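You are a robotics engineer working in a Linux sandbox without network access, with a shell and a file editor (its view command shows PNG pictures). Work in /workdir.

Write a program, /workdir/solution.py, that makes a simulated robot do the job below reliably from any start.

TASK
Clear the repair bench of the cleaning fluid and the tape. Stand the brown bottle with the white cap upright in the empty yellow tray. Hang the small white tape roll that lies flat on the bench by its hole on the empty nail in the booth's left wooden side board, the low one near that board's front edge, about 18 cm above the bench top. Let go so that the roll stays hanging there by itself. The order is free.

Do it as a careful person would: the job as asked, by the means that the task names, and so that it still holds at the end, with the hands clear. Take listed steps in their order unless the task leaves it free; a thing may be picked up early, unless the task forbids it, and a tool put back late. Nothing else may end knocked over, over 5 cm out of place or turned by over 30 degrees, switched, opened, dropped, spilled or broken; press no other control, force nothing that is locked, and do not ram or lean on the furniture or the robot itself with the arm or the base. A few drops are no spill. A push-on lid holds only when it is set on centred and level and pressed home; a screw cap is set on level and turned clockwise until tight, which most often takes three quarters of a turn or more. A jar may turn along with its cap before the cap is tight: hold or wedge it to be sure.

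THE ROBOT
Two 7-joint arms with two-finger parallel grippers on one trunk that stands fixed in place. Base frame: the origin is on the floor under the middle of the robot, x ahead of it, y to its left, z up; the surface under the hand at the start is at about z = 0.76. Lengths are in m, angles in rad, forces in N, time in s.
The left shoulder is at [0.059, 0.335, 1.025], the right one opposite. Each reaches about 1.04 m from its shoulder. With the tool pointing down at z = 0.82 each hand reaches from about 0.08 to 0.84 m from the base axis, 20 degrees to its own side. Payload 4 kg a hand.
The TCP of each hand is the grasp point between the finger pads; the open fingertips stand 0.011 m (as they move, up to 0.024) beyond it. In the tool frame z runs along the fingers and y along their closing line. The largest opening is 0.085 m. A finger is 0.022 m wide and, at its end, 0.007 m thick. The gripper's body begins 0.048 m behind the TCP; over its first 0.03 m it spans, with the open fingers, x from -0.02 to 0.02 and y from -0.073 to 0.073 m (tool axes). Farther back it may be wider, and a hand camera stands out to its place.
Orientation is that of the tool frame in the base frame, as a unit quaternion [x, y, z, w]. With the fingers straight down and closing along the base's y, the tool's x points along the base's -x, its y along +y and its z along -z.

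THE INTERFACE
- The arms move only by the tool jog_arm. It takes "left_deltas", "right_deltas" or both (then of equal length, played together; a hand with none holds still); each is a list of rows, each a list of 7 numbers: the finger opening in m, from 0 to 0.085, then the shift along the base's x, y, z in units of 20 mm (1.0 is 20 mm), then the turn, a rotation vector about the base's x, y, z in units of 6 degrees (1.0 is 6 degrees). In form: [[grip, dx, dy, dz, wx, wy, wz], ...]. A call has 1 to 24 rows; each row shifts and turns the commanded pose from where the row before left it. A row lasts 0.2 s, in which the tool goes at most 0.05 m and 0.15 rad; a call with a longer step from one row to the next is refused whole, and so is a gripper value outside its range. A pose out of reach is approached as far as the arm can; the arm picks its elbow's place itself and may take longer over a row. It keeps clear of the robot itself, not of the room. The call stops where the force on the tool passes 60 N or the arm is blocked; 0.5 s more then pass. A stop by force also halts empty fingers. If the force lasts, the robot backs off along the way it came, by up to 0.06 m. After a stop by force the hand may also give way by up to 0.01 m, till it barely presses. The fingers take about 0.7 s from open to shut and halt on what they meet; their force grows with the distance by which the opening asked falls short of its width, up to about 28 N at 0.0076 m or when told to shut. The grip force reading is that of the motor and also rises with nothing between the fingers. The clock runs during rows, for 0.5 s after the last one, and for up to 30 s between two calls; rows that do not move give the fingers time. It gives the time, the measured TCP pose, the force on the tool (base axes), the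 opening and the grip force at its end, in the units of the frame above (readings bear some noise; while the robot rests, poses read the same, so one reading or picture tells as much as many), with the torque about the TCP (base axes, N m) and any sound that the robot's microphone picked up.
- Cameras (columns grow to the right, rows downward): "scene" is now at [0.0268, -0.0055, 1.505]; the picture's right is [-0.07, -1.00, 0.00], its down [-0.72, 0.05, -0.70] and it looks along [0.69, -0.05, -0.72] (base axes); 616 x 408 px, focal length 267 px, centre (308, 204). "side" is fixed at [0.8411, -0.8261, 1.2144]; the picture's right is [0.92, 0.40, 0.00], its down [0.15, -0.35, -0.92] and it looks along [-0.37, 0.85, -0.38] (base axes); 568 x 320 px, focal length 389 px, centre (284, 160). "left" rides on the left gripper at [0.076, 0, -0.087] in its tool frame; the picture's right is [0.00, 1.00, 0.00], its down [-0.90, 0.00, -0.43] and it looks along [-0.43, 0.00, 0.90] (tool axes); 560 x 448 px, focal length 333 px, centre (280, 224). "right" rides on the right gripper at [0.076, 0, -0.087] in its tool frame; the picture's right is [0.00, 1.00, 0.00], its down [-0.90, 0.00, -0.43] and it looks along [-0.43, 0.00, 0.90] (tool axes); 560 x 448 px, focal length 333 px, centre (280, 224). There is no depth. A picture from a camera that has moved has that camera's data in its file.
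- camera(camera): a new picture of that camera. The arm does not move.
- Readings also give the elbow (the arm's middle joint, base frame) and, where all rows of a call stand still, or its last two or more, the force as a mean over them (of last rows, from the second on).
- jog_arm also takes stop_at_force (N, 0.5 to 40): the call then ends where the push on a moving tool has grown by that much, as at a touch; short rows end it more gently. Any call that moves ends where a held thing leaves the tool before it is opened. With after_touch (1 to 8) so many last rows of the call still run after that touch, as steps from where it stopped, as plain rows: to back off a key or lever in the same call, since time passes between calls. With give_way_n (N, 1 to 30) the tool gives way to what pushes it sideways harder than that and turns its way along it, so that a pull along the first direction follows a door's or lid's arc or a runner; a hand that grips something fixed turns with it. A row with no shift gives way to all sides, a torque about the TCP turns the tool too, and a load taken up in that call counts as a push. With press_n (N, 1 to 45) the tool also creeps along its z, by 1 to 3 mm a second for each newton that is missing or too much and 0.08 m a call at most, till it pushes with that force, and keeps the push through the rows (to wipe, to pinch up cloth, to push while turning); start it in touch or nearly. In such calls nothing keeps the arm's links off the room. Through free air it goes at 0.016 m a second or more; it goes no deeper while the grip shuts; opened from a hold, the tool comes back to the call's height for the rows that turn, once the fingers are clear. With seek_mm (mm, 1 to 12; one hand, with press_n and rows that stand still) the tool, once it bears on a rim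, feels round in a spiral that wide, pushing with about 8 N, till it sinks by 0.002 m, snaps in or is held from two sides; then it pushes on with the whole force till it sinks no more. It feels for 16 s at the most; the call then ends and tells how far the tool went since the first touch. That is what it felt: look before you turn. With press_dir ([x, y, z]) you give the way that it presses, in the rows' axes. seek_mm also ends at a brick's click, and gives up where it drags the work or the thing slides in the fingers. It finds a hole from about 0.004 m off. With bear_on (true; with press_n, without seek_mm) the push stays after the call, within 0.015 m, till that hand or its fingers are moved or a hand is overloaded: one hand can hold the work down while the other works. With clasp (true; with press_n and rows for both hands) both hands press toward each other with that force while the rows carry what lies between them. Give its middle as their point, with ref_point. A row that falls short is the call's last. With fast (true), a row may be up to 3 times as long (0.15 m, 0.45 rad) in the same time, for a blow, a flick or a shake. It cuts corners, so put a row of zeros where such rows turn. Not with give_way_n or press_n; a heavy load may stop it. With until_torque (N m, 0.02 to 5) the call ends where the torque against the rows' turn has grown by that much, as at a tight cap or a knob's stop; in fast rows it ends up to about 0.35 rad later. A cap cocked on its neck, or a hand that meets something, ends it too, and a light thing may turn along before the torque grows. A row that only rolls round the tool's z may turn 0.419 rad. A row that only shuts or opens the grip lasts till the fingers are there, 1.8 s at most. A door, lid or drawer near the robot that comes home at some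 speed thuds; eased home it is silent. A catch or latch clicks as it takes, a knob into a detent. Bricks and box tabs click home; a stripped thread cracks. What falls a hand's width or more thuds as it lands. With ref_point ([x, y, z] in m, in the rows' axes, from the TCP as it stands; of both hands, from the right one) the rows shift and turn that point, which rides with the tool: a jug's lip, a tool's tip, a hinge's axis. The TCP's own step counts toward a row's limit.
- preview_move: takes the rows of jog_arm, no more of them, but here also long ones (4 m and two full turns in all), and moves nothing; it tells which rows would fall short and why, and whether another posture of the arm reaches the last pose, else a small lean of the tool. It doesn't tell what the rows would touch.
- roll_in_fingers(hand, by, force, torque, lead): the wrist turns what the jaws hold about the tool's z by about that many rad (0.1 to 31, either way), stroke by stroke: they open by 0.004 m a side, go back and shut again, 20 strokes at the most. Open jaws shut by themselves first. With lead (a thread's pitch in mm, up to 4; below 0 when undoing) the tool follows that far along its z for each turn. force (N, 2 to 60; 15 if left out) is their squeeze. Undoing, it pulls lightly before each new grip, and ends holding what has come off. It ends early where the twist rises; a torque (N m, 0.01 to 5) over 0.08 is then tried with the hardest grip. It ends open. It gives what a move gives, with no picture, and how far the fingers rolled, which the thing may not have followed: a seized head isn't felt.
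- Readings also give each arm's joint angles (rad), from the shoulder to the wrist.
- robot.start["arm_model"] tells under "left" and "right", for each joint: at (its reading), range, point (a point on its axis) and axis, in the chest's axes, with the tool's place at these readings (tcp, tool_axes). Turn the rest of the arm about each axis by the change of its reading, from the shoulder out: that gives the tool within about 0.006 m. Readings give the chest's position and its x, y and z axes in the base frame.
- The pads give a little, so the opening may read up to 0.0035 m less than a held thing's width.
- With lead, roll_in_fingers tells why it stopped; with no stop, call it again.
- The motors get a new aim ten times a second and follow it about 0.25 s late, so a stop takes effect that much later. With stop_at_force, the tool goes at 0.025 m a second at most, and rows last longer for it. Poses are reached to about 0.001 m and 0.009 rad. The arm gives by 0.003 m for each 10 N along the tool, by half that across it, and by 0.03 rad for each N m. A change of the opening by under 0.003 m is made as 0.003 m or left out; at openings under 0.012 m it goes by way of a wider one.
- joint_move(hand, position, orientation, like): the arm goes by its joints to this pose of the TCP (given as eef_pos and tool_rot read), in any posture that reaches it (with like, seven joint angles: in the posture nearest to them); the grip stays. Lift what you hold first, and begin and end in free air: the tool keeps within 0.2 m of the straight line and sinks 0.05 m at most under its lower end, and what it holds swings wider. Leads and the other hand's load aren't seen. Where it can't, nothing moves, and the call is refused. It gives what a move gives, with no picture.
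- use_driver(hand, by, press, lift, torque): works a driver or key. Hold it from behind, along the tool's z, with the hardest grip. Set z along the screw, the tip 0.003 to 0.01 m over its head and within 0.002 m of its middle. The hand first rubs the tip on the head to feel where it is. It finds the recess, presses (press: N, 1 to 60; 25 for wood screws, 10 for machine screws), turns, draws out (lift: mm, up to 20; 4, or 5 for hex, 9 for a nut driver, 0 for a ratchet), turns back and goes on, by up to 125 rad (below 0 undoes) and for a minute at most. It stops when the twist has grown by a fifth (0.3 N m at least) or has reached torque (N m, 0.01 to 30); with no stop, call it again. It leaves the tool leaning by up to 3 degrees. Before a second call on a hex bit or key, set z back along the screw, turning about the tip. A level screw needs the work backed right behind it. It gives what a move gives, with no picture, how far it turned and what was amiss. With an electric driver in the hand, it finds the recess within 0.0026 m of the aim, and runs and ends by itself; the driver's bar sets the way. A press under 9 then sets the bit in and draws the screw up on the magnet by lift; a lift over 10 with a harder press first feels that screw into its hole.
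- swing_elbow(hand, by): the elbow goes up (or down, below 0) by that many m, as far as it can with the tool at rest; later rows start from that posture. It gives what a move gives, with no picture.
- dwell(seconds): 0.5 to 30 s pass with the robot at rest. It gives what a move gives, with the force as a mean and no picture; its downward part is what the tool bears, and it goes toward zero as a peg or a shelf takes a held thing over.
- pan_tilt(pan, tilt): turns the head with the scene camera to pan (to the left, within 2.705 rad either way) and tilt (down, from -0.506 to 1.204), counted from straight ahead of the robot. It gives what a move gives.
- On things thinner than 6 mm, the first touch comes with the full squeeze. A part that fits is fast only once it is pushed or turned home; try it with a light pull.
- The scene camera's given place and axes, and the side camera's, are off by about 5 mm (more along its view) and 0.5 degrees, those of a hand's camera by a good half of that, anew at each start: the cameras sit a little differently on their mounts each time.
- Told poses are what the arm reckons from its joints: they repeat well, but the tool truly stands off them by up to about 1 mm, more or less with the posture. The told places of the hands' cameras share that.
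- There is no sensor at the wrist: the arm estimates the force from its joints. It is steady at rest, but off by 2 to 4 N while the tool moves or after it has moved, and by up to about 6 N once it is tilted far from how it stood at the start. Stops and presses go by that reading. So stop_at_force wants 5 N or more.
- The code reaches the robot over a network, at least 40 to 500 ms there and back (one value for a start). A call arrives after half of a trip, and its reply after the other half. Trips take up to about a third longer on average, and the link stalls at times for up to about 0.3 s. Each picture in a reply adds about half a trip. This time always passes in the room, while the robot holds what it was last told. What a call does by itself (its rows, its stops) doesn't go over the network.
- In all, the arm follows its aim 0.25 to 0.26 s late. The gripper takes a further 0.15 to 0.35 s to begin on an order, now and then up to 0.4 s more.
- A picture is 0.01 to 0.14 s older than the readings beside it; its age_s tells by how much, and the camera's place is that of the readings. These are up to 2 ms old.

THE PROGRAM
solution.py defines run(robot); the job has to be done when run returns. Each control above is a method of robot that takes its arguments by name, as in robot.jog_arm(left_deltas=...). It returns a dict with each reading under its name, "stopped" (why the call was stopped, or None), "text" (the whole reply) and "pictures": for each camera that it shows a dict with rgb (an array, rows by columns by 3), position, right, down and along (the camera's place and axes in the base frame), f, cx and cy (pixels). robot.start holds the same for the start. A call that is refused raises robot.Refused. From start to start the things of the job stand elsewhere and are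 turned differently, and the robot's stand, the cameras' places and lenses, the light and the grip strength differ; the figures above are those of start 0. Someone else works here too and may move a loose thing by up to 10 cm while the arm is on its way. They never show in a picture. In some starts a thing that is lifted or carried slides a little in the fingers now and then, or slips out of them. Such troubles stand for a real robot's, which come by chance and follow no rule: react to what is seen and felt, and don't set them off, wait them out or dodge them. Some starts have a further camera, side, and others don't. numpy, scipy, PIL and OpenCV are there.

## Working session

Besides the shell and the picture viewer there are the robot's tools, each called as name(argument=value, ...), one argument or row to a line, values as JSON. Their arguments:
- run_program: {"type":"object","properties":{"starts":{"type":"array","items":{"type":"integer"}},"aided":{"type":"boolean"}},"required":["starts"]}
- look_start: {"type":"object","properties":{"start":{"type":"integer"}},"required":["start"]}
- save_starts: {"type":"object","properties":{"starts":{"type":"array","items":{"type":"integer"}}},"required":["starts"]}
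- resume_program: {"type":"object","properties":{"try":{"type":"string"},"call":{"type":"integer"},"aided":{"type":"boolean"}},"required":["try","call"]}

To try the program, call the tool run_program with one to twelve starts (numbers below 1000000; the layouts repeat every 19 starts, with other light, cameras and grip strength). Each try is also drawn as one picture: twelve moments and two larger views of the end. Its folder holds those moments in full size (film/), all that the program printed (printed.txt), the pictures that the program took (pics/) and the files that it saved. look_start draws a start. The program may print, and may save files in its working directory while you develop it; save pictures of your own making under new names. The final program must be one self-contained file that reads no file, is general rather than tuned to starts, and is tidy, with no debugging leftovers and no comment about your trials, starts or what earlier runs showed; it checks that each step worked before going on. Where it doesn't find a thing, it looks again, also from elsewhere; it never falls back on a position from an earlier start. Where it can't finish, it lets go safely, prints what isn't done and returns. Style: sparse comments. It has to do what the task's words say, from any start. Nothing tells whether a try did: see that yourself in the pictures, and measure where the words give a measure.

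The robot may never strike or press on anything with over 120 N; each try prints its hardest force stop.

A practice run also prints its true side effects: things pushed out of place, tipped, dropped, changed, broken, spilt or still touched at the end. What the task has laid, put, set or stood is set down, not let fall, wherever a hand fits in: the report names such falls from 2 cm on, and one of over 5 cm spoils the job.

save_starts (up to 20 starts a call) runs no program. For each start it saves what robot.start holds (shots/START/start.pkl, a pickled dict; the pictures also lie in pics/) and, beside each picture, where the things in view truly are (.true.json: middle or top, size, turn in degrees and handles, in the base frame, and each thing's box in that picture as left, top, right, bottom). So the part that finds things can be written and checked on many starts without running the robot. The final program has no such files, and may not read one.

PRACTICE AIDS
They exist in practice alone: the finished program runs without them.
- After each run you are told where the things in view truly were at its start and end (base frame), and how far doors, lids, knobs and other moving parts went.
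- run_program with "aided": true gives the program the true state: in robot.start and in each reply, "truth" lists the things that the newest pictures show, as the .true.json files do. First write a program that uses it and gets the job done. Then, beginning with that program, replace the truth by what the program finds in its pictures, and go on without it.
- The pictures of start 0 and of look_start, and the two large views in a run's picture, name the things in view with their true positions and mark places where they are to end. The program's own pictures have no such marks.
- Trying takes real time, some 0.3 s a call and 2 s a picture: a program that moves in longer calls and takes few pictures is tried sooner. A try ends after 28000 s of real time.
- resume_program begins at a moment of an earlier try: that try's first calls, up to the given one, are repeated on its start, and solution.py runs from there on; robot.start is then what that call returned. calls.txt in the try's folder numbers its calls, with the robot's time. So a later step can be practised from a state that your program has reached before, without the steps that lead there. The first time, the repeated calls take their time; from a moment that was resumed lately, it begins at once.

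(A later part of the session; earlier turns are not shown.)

View /workdir/v/a.png

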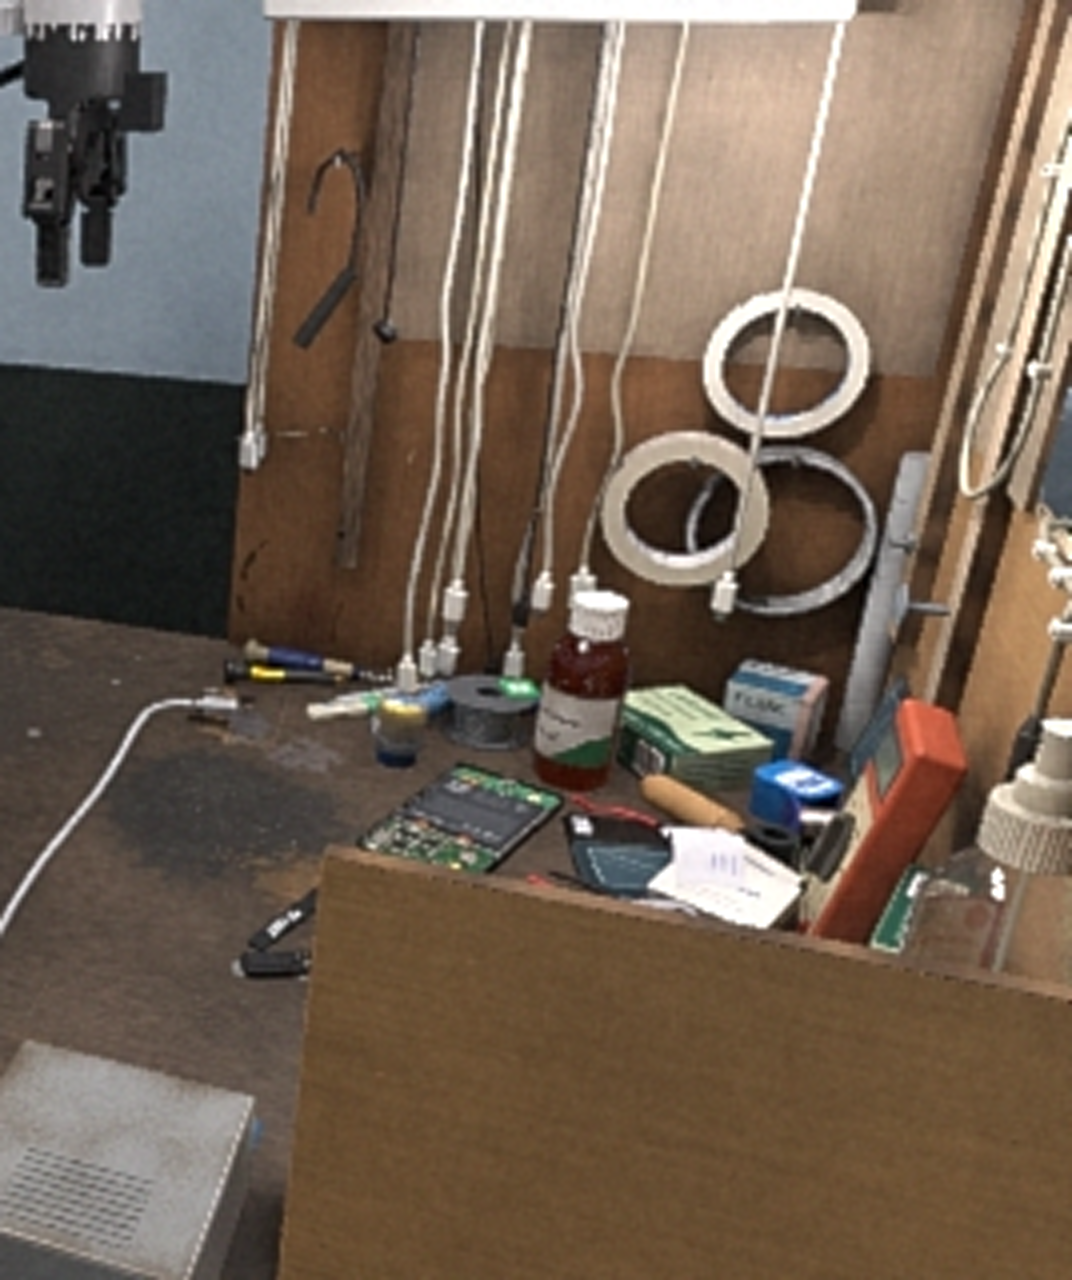

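View /workdir/v/b.png

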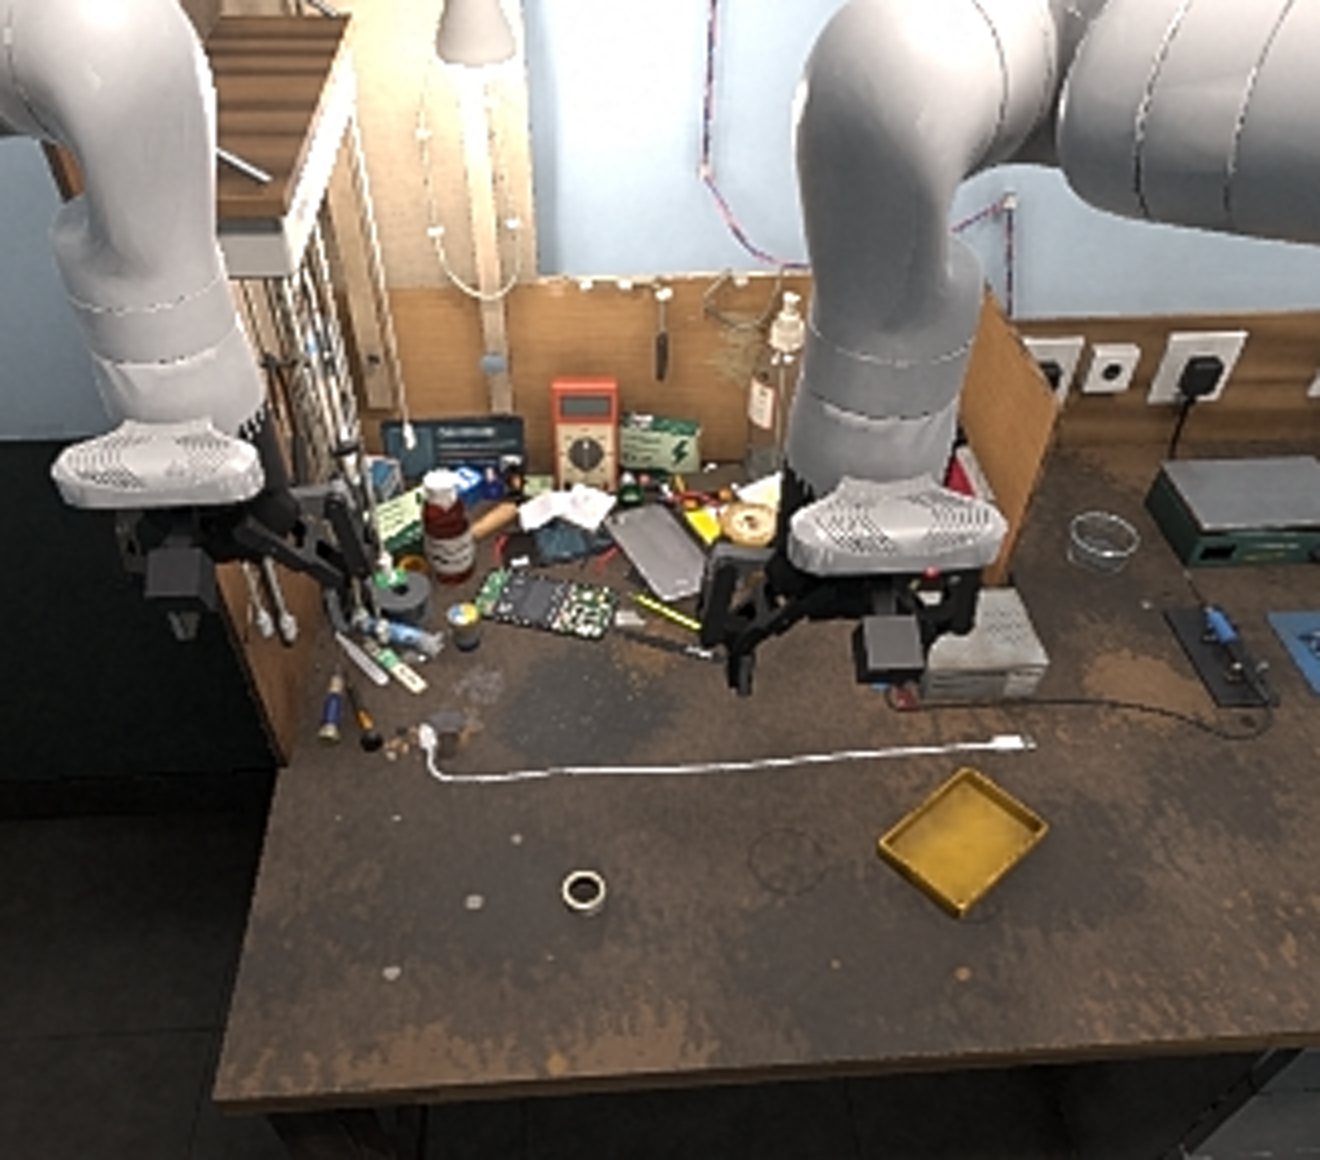

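```bash
cd /workdir; python3 -c "
import json,pickle,glob,cv2,numpy as np
ims=[]
for i in range(19):
    s=pickle.load(open(f'shots/{i}/start.pkl','rb'))
    im=s['pictures']['scene']['rgb'][80:340,150:480,::-1].copy()
    im=cv2.resize(im,None,fx=1.5,fy=1.5)
    cv2.putText(im,str(i),(5,25),0,0.9,(0,255,0),2)
    ims.append(im)
ims.append(ims[0]*0)
cv2.imwrite('v/a.png',np.vstack([np.hstack(ims[r*4:r*4+4]) for r in range(3)]))
cv2.imwrite('v/b.png',np.vstack([np.hstack(ims[r*4:r*4+4]) for r in range(3,5)]))
"
```

```text
(no output)
```

View /workdir/v/a.png

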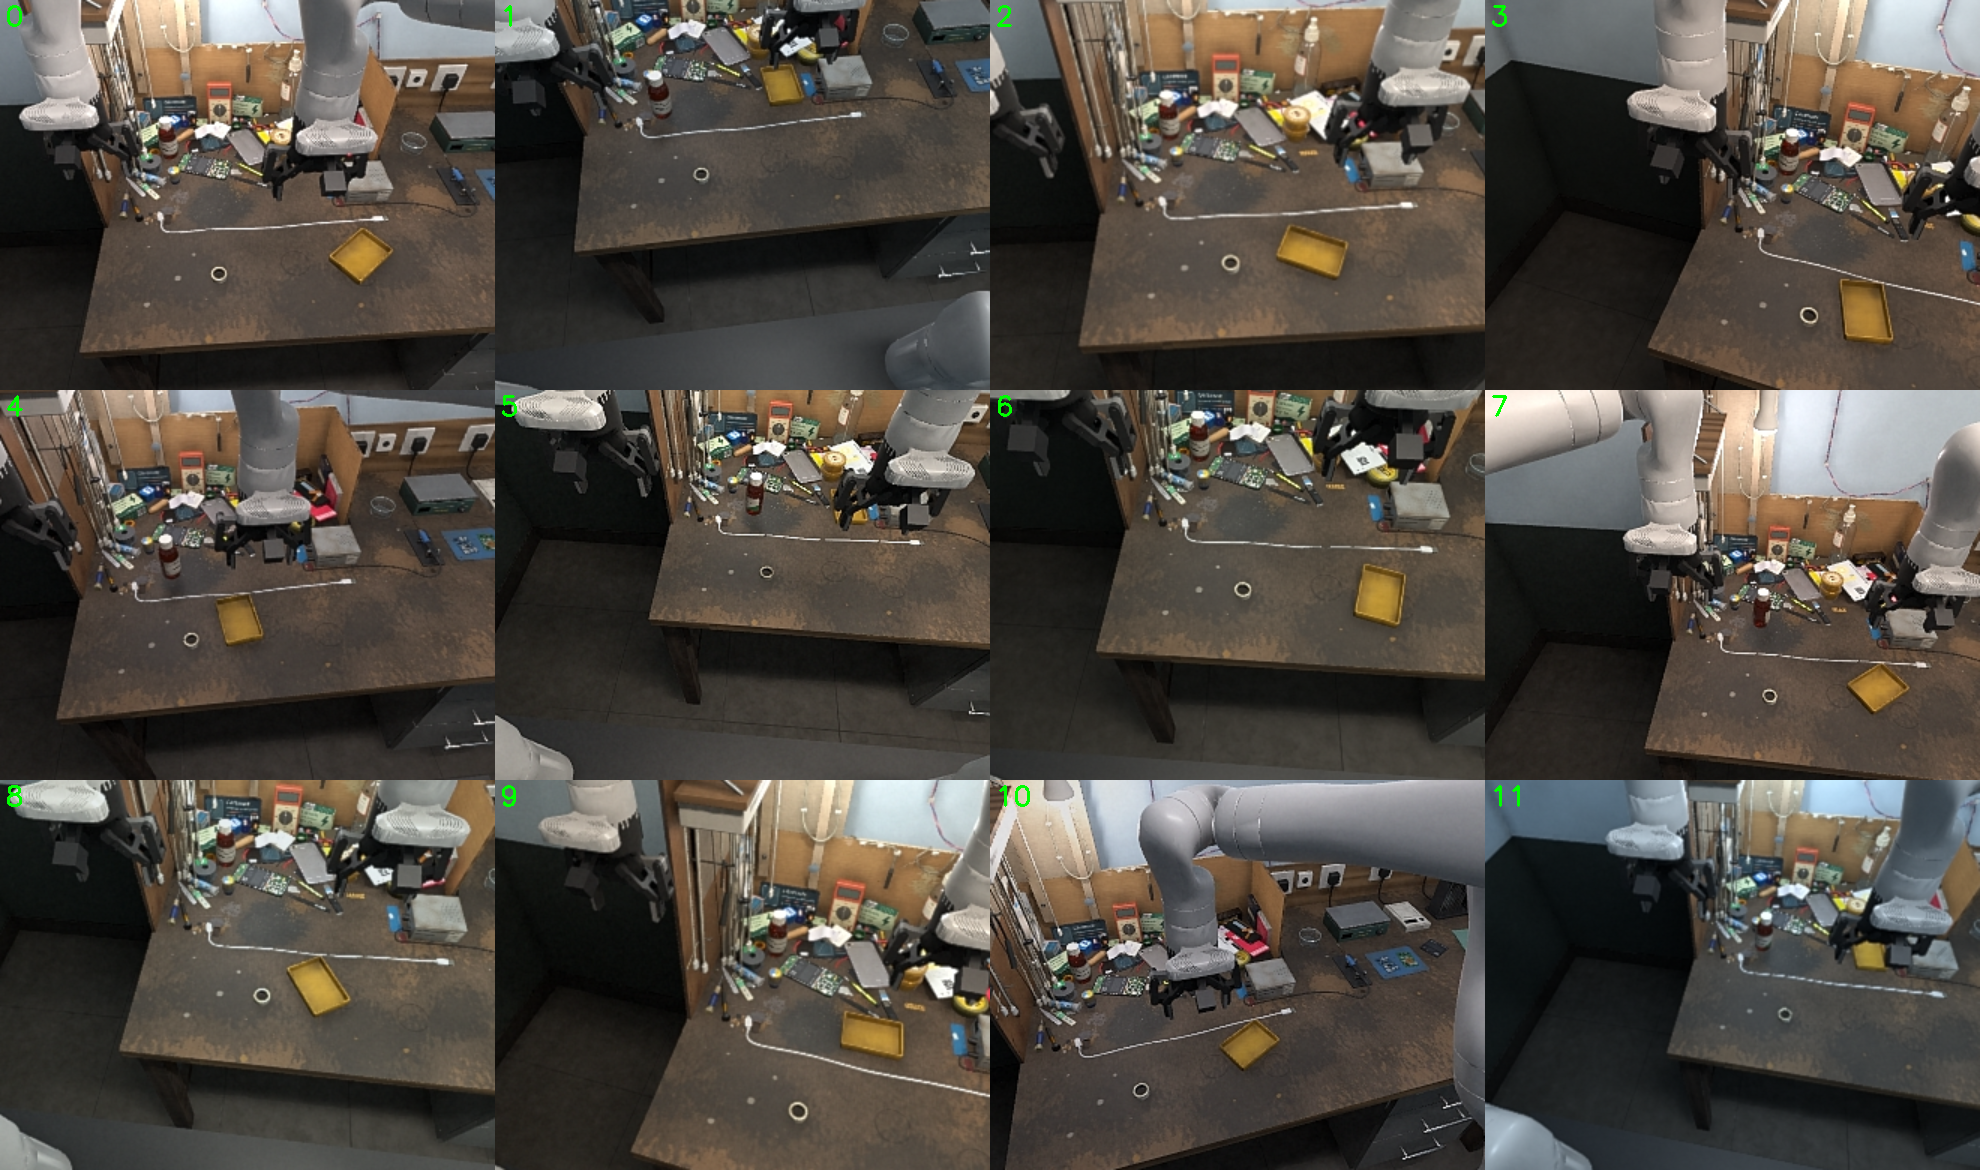

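View /workdir/v/b.png

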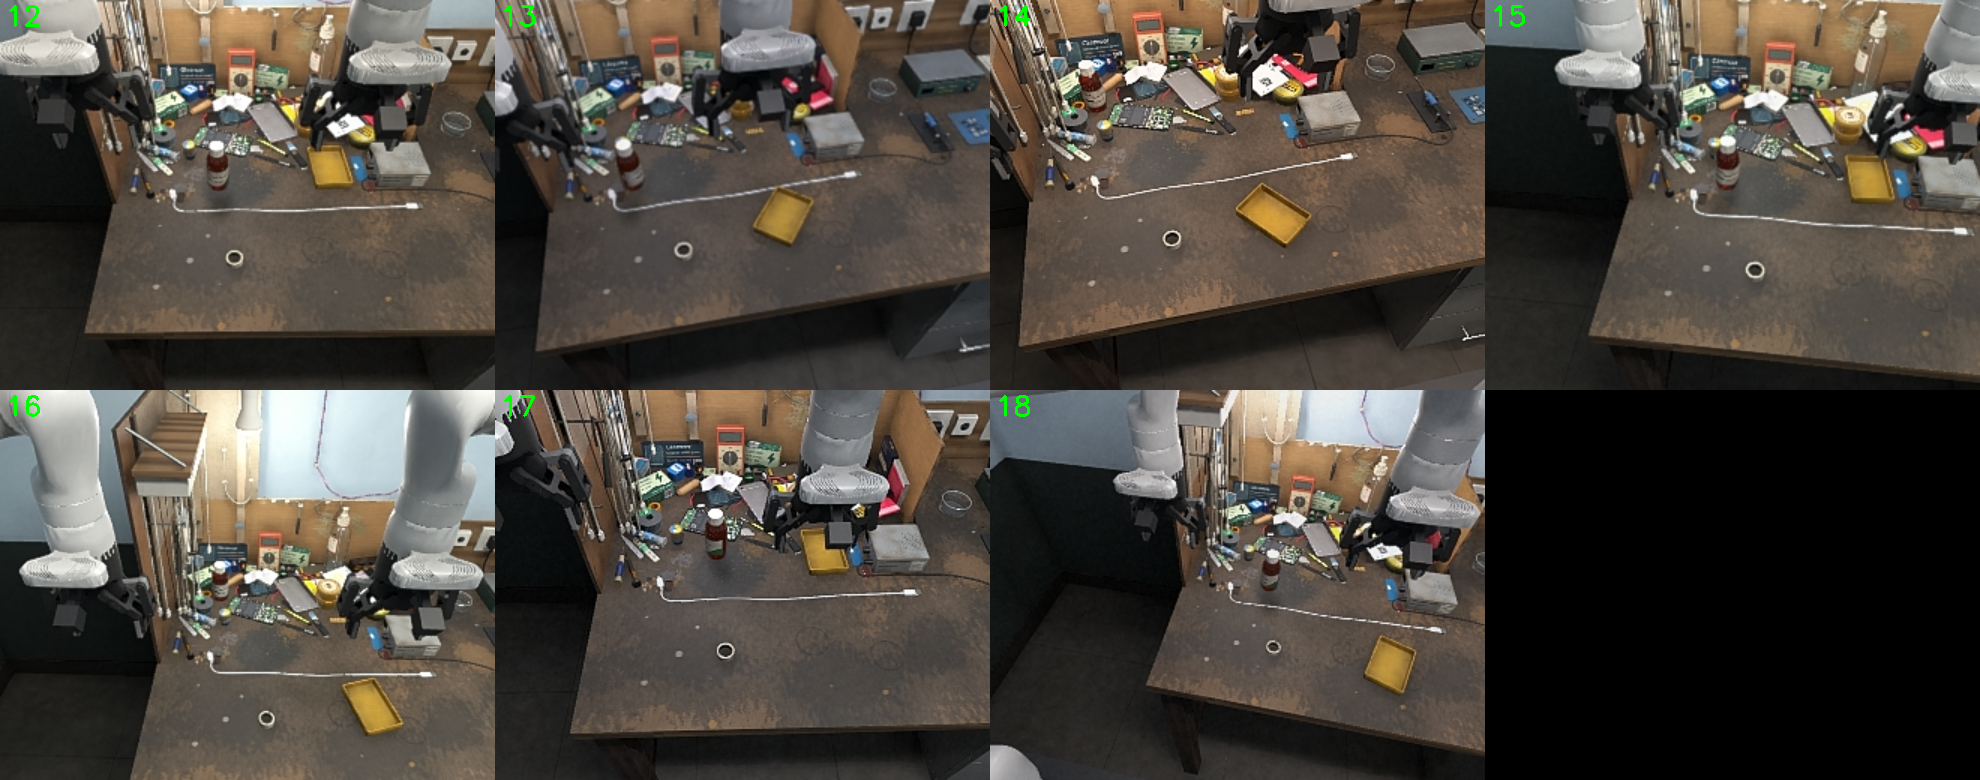

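```bash
cd /workdir; cat > base.py <<'EOF'
import numpy as np, cv2, pickle
from scipy.spatial.transform import Rotation as Rot
def unit(v):
    v=np.asarray(v,float); return v/np.linalg.norm(v)
def frame(z,x):
    z=unit(z); x=np.asarray(x,float); x=unit(x-z*(x@z)); return np.column_stack([x,np.cross(z,x),z])
def aim(az,pitch,roll=0):
    az,pitch,roll=np.radians([az,pitch,roll])
    z=np.array([np.cos(az)*np.cos(pitch),np.sin(az)*np.cos(pitch),-np.sin(pitch)])
    x=np.array([np.cos(az)*np.sin(pitch),np.sin(az)*np.sin(pitch),np.cos(pitch)])
    return frame(z,x)@Rot.from_rotvec([0,0,roll]).as_matrix()
class B:
    def __init__(s,robot):
        s.r=robot; s.s=dict(robot.start); s.g={'left':.085,'right':.085}
    def pose(s,h):
        return np.array(s.s[h+'_eef_pos']),Rot.from_quat(s.s[h+'_tool_rot']).as_matrix()
    def move(s,h,p=None,R=None,g=None,step=.04,astep=.14,**kw):
        p0,R0=s.pose(h)
        if g is not None: s.g[h]=g
        d=np.zeros(3) if p is None else np.asarray(p)-p0
        w=np.zeros(3) if R is None else Rot.from_matrix(R@R0.T).as_rotvec()
        n=max(1,int(np.ceil(max(np.linalg.norm(d)/step,np.linalg.norm(w)/astep))))
        row=[s.g[h],*(d/n/.02),*(w/n/np.radians(6))]
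        row=[float(x) for x in row]
        while n>0:
            k=min(n,24); n-=k
            s.s.update(s.r.jog_arm(**{h+'_deltas':[row]*k},**kw))
            if s.s['stopped']: print('STOP',s.s['stopped']); break
        p1,R1=s.pose(h)
        print(h,'t',s.s['time'],'p',p1,'err',None if p is None else np.round(p1-p,4),'q',s.s[h+'_joint angles'],'el',s.s[h+'_elbow'],'F',s.s[h+'_contact_force'],'w',s.s[h+'_grip_width'],list(s.s.get('pictures',{})))
    def pic(s,c):
        r=s.r.camera(camera=c); return r['pictures'][c]
EOF
cat base.py > solution.py; cat >> solution.py <<'EOF'
def run(robot):
    b=B(robot)
    b.move('left',[0.33,0.40,1.05])
    print(b.s['text'])
    b.pic('scene')
    b.move('right',[0.45,-0.12,1.05],aim(90,90))
    b.move('right',[0.55,-0.05,1.0],aim(60,20))
    b.pic('right'); b.pic('scene'); b.pic('side')
    b.move('right',[0.66,0.05,0.95],aim(80,5))
    b.pic('right'); b.pic('scene'); b.pic('side')
    b.move('right',[0.68,0.13,0.936],aim(85,0))
    b.pic('right'); b.pic('scene'); b.pic('side')
    b.move('right',[0.69,0.17,0.92],aim(90,0),g=0.032)
    b.move('right')
    b.move('right')
    b.pic('right'); b.pic('scene'); b.pic('side')
    b.move('right',[0.66,0.05,0.95],aim(80,5))
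    b.move('right',[0.66,0.05,0.95],aim(80,5,-90))
    b.pic('right'); b.pic('scene'); b.pic('side')
    b.move('right',[0.685,0.15,0.93],aim(85,0,-90))
    b.pic('right'); b.pic('scene'); b.pic('side')
    b.move('right',[0.66,0.05,0.95],aim(80,5,-90))
    b.move('right',[0.66,0.0,0.98],aim(60,20))
    b.move('right',[0.72,0.02,0.93],aim(35,30),g=.085)
    b.pic('right'); b.pic('scene'); b.pic('side')
    print(b.s['text'])
EOF
```

```text
(no output)
```

run_program(
  starts=[0],
  aided=true,
)

```text
start 0: the program ran to its end; ended at 36 s after 36 calls; force stops 0; side effects: none; picture: runs/002_start0/film.png
truly, at the start (base frame, m): solvent bottle middle [0.867, 0.122, 0.818], turned -90.0 degrees; yellow parts tray top [0.504, -0.308, 0.763], turned 128.0 degrees; paper tape roll middle [0.475, 0.0, 0.767], turned -90.0 degrees; paper tape roll nail top [0.691, 0.235, 0.936], turned 0.0 degrees; charging lead middle [0.633, 0.218, 1.067]; charging lead middle [0.634, 0.236, 1.068]; broken headset band middle [0.68, 0.192, 1.064], turned -90.0 degrees; charging lead plug middle [0.631, 0.218, 0.919], turned 0.0 degrees; charging lead plug middle [0.633, 0.236, 0.922], turned 3.0 degrees; string middle [0.649, 0.248, 0.927]; earbud middle [0.721, 0.167, 1.019], turned 117.0 degrees; earbud cord middle [0.72, 0.168, 1.117]; charging lead middle [0.755, 0.179, 1.001]; charging lead middle [0.768, 0.198, 1.004]; charging lead middle [0.779, 0.169, 1.031]; charging lead middle [0.777, 0.21, 1.003]
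truly, at the end (base frame, m): solvent bottle middle [0.867, 0.122, 0.818], turned -90.0 degrees; yellow parts tray top [0.504, -0.308, 0.763], turned 128.0 degrees; paper tape roll middle [0.475, 0.0, 0.767], turned -90.0 degrees; paper tape roll nail top [0.691, 0.235, 0.936], turned 0.0 degrees; solder paste pot lid middle [0.763, 0.103, 0.795], turned -90.0 degrees; solder paste pot middle [0.763, 0.103, 0.788], turned -90.0 degrees; earbud middle [0.721, 0.167, 1.019], turned 117.0 degrees; display flex connector middle [0.788, 0.009, 0.767], turned to -0.0 degrees (shut 0.0, open 115.0); charging lead middle [0.755, 0.179, 1.001]; solder ball pot lid middle [0.763, 0.103, 0.775], turned -90.0 degrees; charging lead plug middle [0.782, 0.17, 0.846], turned -147.0 degrees; phone main board middle [0.796, -0.014, 0.765], turned -109.0 degrees; solder ball pot middle [0.763, 0.103, 0.768], turned -90.0 degrees; battery flex connector middle [0.814, 0.0, 0.767], turned to -0.0 degrees (shut 0.0, open 115.0); solvent bottle cap middle [0.867, 0.122, 0.869], turned -90.0 degrees; charging lead middle [0.779, 0.169, 1.031]
truly, parts that move: soldering station dial turns from 0 (shut) to 140 (open) degrees: 0 at the start, 0 to 0 on the way, 0 at the end; tweezer leg turns from 0 (shut) to 3 (open) degrees: -0 at the start, -0 to -0 on the way, -0 at the end; display flex connector turns from 0 (shut) to 115 (open) degrees: -0 at the start, -0 to -0 on the way, -0 at the end; battery flex connector turns from 0 (shut) to 115 (open) degrees: -0 at the start, -0 to -0 on the way, -0 at the end
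 -0.4261, 0.9948] F [-0.7, -1.3, -0.1] w 0.0852 []
right t 16.6 p [0.6904 0.1699 0.9203] err [ 0.0004 -0.0001  0.0003] q [-0.051, 1.674, -1.346, 0.853, -0.311, 0.792, 1.906] el [0.4779, -0.3621, 0.9882] F [-1.0, -3.4, -1.4] w 0.0316 []
right t 17.4 p [0.6904 0.1697 0.9204] err None q [-0.051, 1.674, -1.346, 0.855, -0.311, 0.792, 1.906] el [0.4779, -0.3621, 0.9882] F [-0.9, -3.5, -1.4] w 0.0316 []
right t 18.3 p [0.6904 0.1697 0.9204] err None q [-0.051, 1.674, -1.346, 0.855, -0.311, 0.792, 1.906] el [0.4779, -0.3621, 0.9882] F [-0.9, -3.4, -1.4] w 0.0316 []
right t 20.7 p [0.6597 0.0498 0.9499] err [-0.0003 -0.0002 -0.0001] q [-0.426, 1.557, -1.353, 1.431, -0.326, 0.412, 1.915] el [0.439, -0.5129, 1.037] F [-0.3, -1.9, -0.8] w 0.0316 []
right t 23.8 p [0.6602 0.0501 0.9506] err [0.0002 0.0001 0.0006] q [-0.429, 1.758, -1.656, 1.429, 0.531, 0.431, 2.817] el [0.432, -0.5141, 0.953] F [1.1, -0.7, 0.1] w 0.0316 []
right t 26.6 p [0.6849 0.1502 0.929 ] err [-0.0001  0.0002 -0.001 ] q [-0.136, 1.885, -1.836, 1.072, 0.503, 0.611, 3.018] el [0.4559, -0.3981, 0.8999] F [-1.9, -3.1, -2.5] w 0.0316 []
right t 29.3 p [0.6601 0.0505 0.9512] err [0.0001 0.0005 0.0012] q [-0.426, 1.761, -1.665, 1.419, 0.541, 0.45, 2.803] el [0.4318, -0.5121, 0.9512] F [1.1, -3.0, -2.4] w 0.0316 []
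right t 32.7 p [ 6.607e-01 -4.000e-04  9.797e-01] err [ 0.0007 -0.0004 -0.0003] q [-0.499, 1.187, -1.272, 1.772, -0.398, -0.103, 1.593] el [0.396, -0.5241, 1.1882] F [-0.9, 0.5, -1.7] w 0.0316 []
right t 34.9 p [0.7194 0.0191 0.9292] err [-0.0006 -0.0009 -0.0008] q [-0.195, 1.112, -1.126, 1.703, -0.714, -0.599, 1.506] el [0.4261, -0.4108, 1.2161] F [-0.5, 0.8, -0.1] w 0.0852 []
time: 34.9
left_eef_pos: [0.3298, 0.4, 1.0497]
left_tool_rot: [0.0, 1.0, -0.001, 0.0]
left_contact_force: [1.9, -2.2, 0.7]
left_ft_torque: [0.37, 0.37, 0.21]
left_grip_width: 0.0852
left_grip_force: 0.1
left_joint angles: [-1.726, 0.321, -1.796, 1.876, 0.321, 1.351, 2.99]
left_elbow: [0.027, 0.4539, 1.4258]
right_eef_pos: [0.7194, 0.0191, 0.9292]
right_tool_rot: [0.824, 0.262, 0.478, -0.153]
right_contact_force: [-0.5, 0.8, -0.1]
right_ft_torque: [-0.02, -0.05, 0.14]
right_grip_width: 0.0852
right_grip_force: 0.1
right_joint angles: [-0.195, 1.112, -1.126, 1.703, -0.714, -0.599, 1.506]
right_elbow: [0.4261, -0.4108, 1.2161]
right joints allow a turn about the tool's z of: [6.109, -5.934]
chest position: [0.0, -0.0001, 1.0248]
chest axes: [[1.0, 0.0, 0.0], [0.0, 1.0, 0.0], [0.0, 0.0, 1.0]]
head pan, tilt: [-0.066, 0.803]
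```

```bash
cd /workdir; ls runs/002_start0 runs/002_start0/pics | tr '\n' ' '; head -c 2500 runs/002_start0/printed.txt; cat > mont.py <<'EOF'
import sys,cv2,numpy as np,glob
def mont(files,out,cols=3,scale=1.0):
    ims=[cv2.imread(f) if isinstance(f,str) else f for f in files]
    ims=[cv2.resize(i,None,fx=scale,fy=scale,interpolation=cv2.INTER_CUBIC if scale>1 else cv2.INTER_AREA) for i in ims]
    h=max(i.shape[0] for i in ims); w=max(i.shape[1] for i in ims)
    rows=(len(ims)+cols-1)//cols
    M=np.zeros((rows*h,cols*w,3),np.uint8)
    for k,i in enumerate(ims):
        if isinstance(files[k],str): cv2.putText(i,'/'.join(files[k].split('/')[1::2]),(3,14),0,.5,(0,255,0),1)
        M[k//cols*h:k//cols*h+i.shape[0],k%cols*w:k%cols*w+i.shape[1]]=i
    cv2.imwrite(out,M)
if __name__=='__main__':
    mont(sys.argv[4:],sys.argv[1],int(sys.argv[2]),float(sys.argv[3]))
EOF
python3 mont.py v/a.png 3 1.15 $(ls runs/002_start0/pics/*right.png | grep -v 000_ | head -6)
```

```text
runs/002_start0: calls.txt film film.png pics printed.txt solution.py  runs/002_start0/pics: 000_left.json 000_left.png 000_right.json 000_right.png 000_scene.json 000_scene.png 000_side.json 000_side.png 002_scene.json 002_scene.png 006_right.json 006_right.png 007_scene.json 007_scene.png 008_side.json 008_side.png 010_right.json 010_right.png 011_scene.json 011_scene.png 012_side.json 012_side.png 014_right.json 014_right.png 015_scene.json 015_scene.png 016_side.json 016_side.png 020_right.json 020_right.png 021_scene.json 021_scene.png 022_side.json 022_side.png 026_right.json 026_right.png 027_scene.json 027_scene.png 028_side.json 028_side.png 030_right.json 030_right.png 031_scene.json 031_scene.png 032_side.json 032_side.png 037_right.json 037_right.png 038_scene.json 038_scene.png 039_side.json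 039_side.png left t 3.2 p [0.3297 0.4002 1.0496] err [-0.0003  0.0002 -0.0004] q [-1.735, 0.325, -1.803, 1.88, 0.321, 1.347, 2.991] el [0.0259, 0.4539, 1.426] F [0.2, -4.2, 0.6] w 0.0852 []
time: 3.2
left_eef_pos: [0.3297, 0.4002, 1.0496]
left_tool_rot: [0.0, 1.0, -0.002, 0.002]
left_contact_force: [0.2, -4.2, 0.6]
left_ft_torque: [0.66, 0.11, 0.03]
left_grip_width: 0.0852
left_grip_force: 0.0
left_joint angles: [-1.735, 0.325, -1.803, 1.88, 0.321, 1.347, 2.991]
left_elbow: [0.0259, 0.4539, 1.426]
right_eef_pos: [0.437, -0.1436, 1.0562]
right_tool_rot: [0.001, 1.0, 0.0, 0.0]
right_contact_force: [-0.4, -0.2, 0.0]
right_ft_torque: [0.15, -0.07, -0.09]
right_grip_width: 0.0852
right_grip_force: 0.1
right_joint angles: [-0.052, 0.356, -0.728, 1.485, 0.239, 1.391, 2.454]
right_elbow: [0.202, -0.3449, 1.421]
left joints allow a turn about the tool's z of: [1.047, -6.283]
chest position: [0.0, -0.0002, 1.0248]
chest axes: [[1.0, 0.0, 0.0], [0.0, 1.0, 0.0], [0.0, 0.0, 1.0]]
head pan, tilt: [-0.066, 0.803]
right t 6.5 p [ 0.4504 -0.1191  1.0498] err [ 0.0004  0.0009 -0.0002] q [0.22, 0.36, -0.396, 1.433, 0.138, 1.377, 0.955] el [0.204, -0.304, 1.419] F [-2.2, 1.6, -0.6] w 0.0852 []
right t 9.5 p [ 0.5503 -0.0509  1.    ] err [ 0.0003 -0.0009  0.    ] q [-0.738, 1.258, -1.541, 2.149, -0.742, -0.363, 1.974] el [0.3472, -0.607, 1.1601] F [-0.1, -1.3, -2.2] w 0.0852 []
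right t 11.9 p [0.6598 0.0507 0.9503] err [-0.0002  0.0007  0.0003] q [-0.422, 1.548, -1.34, 1.426, -0.354, 0.421, 1.927] el [0.4387, -0.5119, 1.04] F [0.0, -1.8, -0.8] w 0.0852 []
right t 14.2 p [0.6794 0.13   0.9353] err [-0.0006  0.     -0.0007] q [-0.206, 1.656, -1.377, 1.129, -0.33, 0.59, 1.957] el [0.4689, -0.4261, 0.9948] F [-0.7, -1.3, -0.1] w 0.0852 []
right t 16.6 p [0.6904 0.1699 0.9203] err [ 0.0004 -0.0001  0.0003] q [-0.051, 1.674, -1.346, 0.853, -0.311, 0.792, 1.906] el [0.4779, -0.3621, 0.9882] F [-1.0, -3.4, -1.4] w 0.0316 []
right t 17.4 p [0.6904 0.1697 0.9204] err None q [-0.051, 1.674, -1.346, 0.855, -0.311, 0.792, 1.906] el [0.4779, -0.3621, 0.9882] F [-0.9, -3.5, -1.4] w 0.0316 []
right t 18.3 p [0.6904 0.1697 0.9204] err None q [-0.051, 1.674, -1.346, 0.855, -0.311, 0.792, 1.906] el [0.4779, -0.3621, 0.9882] F [-0.9, -3.4, -1.4] w 0.0316 []
right t 20.7 p [0.6597 0.0498 0.9499] err [-0.0003 -0.0002 -0.0001] q [-0.426, 1.557, -1.353, 1.431, -0.326, 0.412, 1.915] el [0.439, -0.5129, 1.037] F [-0.3, -1.9, -0.8] w 0.0316 []
right t 23.8 p [0.6602 0.0501 0.9506] err [0.0002 0.0001 0.0006] q [-0.42
```

View /workdir/v/a.png

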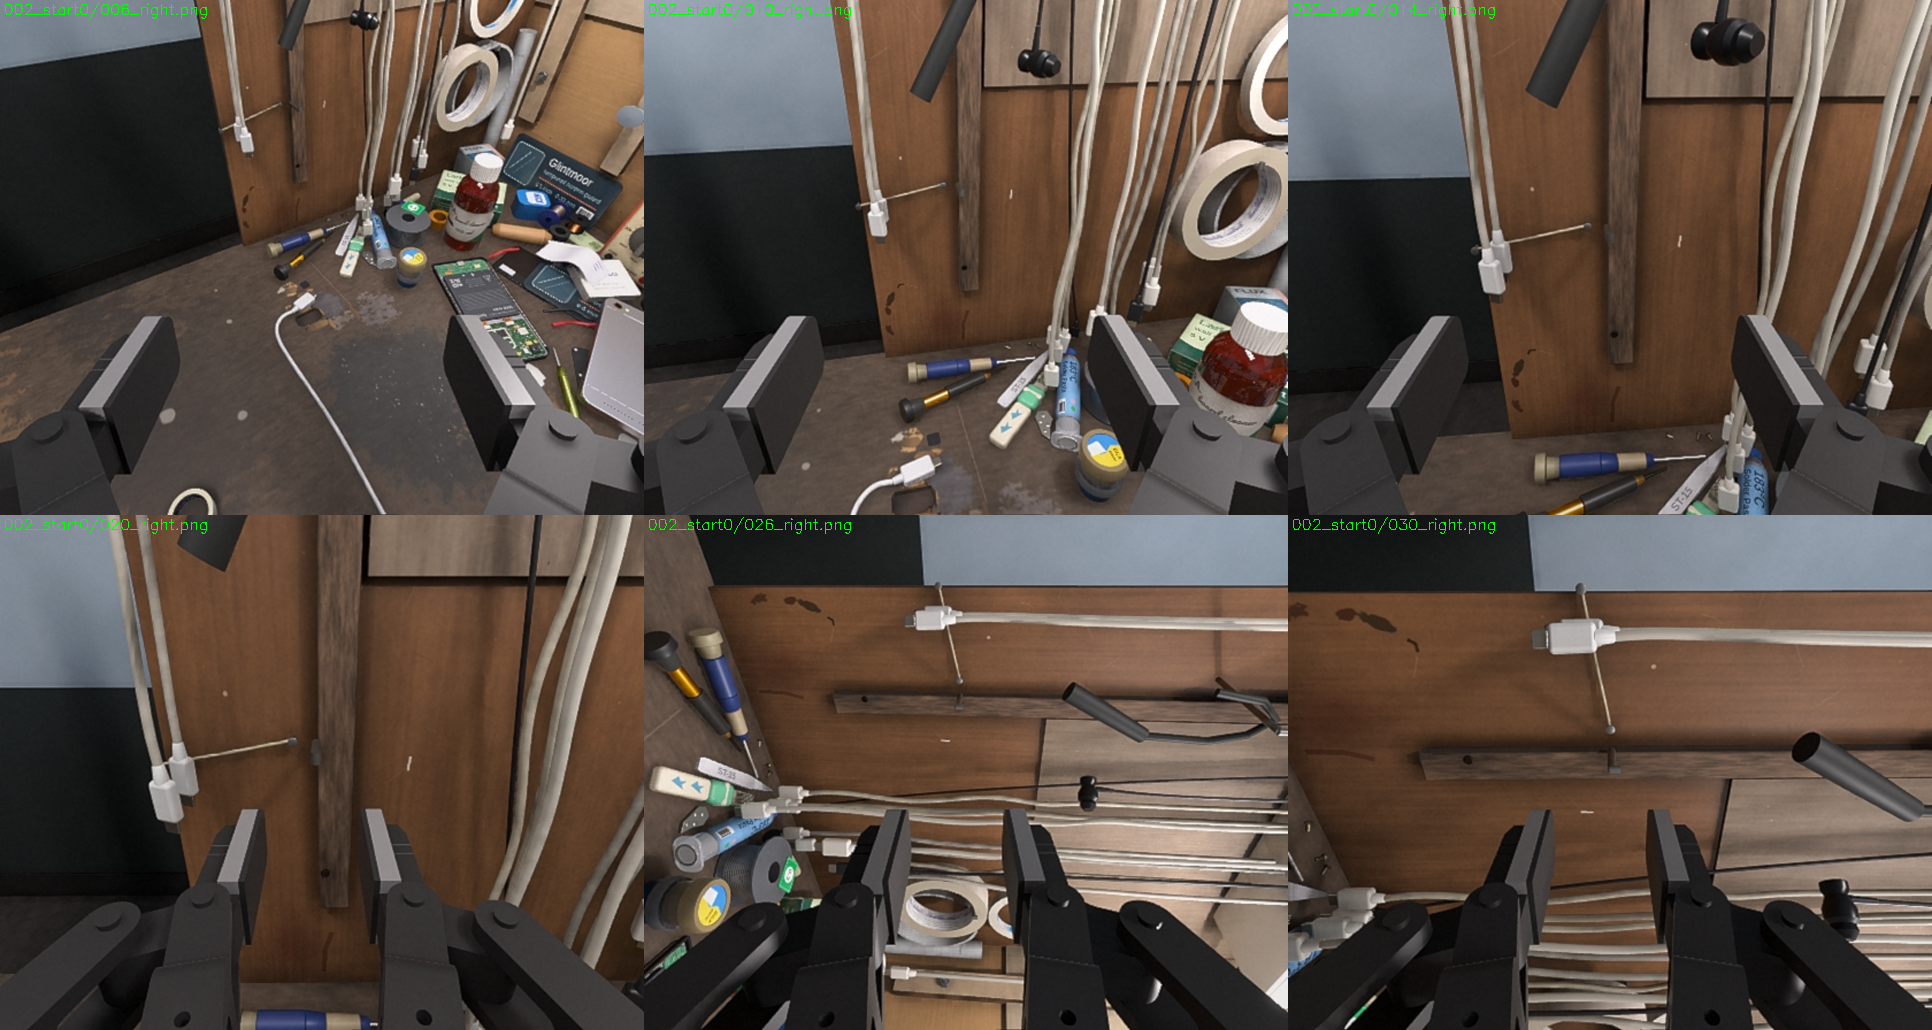

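```bash
cd /workdir; cat > util.py <<'EOF'
import json,cv2,numpy as np
def load(f):
    d=json.load(open(f.replace('.png','.json')))
    d={k:(np.array(v) if isinstance(v,list) else v) for k,v in d.items()}
    d['rgb']=cv2.imread(f)[:,:,::-1].copy(); return d
def proj(c,P):
    d=np.asarray(P,float)-c['position']; z=d@c['along']
    return np.stack([c['cx']+c['f']*(d@c['right'])/z,c['cy']+c['f']*(d@c['down'])/z],-1)
def ray(c,u,v):
    d=c['along']+c['right']*(u-c['cx'])/c['f']+c['down']*(v-c['cy'])/c['f']; return d/np.linalg.norm(d)
def crop(c,P,r,s,gain=1):
    u,v=proj(c,P); im=c['rgb'][:,:,::-1]
    M=np.array([[s,0,(r-u+.5)*s-.5],[0,s,(r-v+.5)*s-.5]])
    o=cv2.warpAffine(im,M,(int(2*r*s),int(2*r*s)),flags=cv2.INTER_CUBIC)
    return np.clip(o*float(gain),0,255).astype(np.uint8)
EOF
python3 -c "
from util import *; from mont import mont
ims=[]
for n in ['006','010','014','020','026','030']:
    c=load(f'runs/002_start0/pics/{n}_right.png'); P=[.691,.235,.936]
    d=np.linalg.norm(c['position']-P); r=int(.035/d*c['f'])
    o=crop(c,P,r,250/r,1.8); cv2.circle(o,(250,250),2,(0,255,0),-1); ims.append(o)
mont(ims,'v/a.png',3)
"
```

```text
(no output)
```

View /workdir/v/a.png

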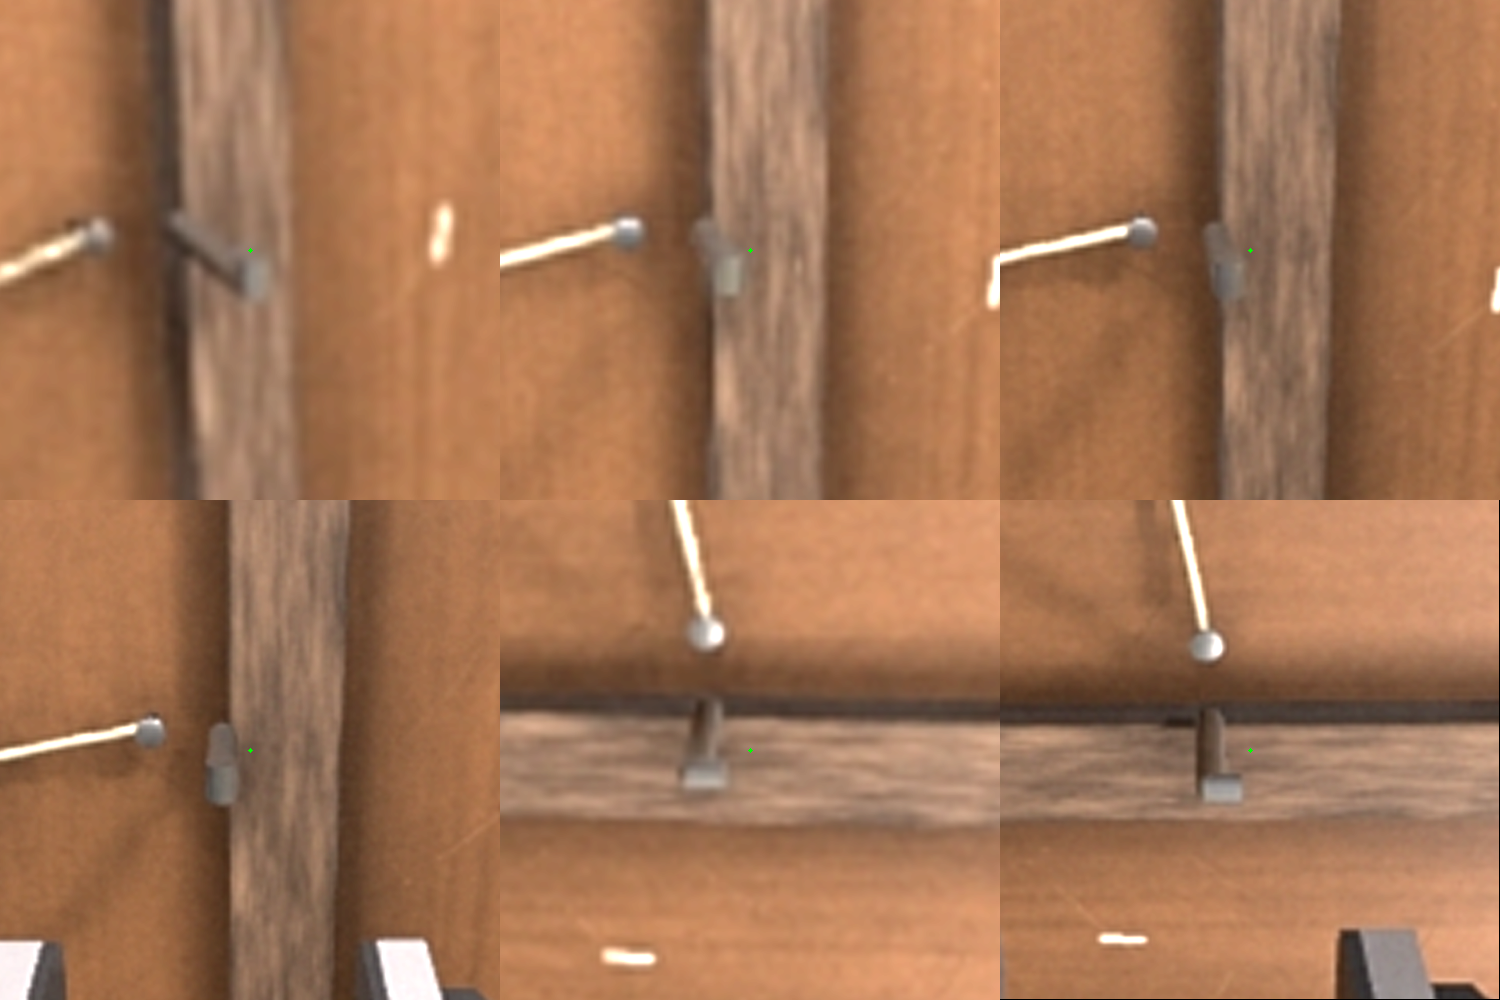

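```bash
cd /workdir; python3 -c "
from util import *; from mont import mont
import sys
sys.path.insert(0,'.')
from base import aim
ims=[]
for n,cam,p,R in [('021','scene',[.6904,.1697,.9204],aim(90,0)),('022','side',[.6904,.1697,.9204],aim(90,0)),('008','side',[.55,-.051,1.0],aim(60,20)),('000','side',[.4369,-.1434,1.0563],np.diag([-1,1,-1.]))]:
    c=load(f'runs/002_start0/pics/{n}_{cam}.png'); P=np.array(p)-R[:,2]*.1
    d=np.linalg.norm(c['position']-P); r=int(.18/d*c['f']); s=350/r
    o=crop(c,P,r,s,1.5); c0=proj(c,P)
    for x in np.arange(-.04,.121,.04):
        for z in np.arange(-.2,.01,.04):
            u=(proj(c,p+R@[x,0,z])-c0)*s+350; cv2.circle(o,tuple(u.astype(int)),2,(0,255,0) if abs(x)>1e-6 else (0,0,255),-1)
    ims.append(o)
mont(ims,'v/a.png',2)
"
```

```text
(no output)
```

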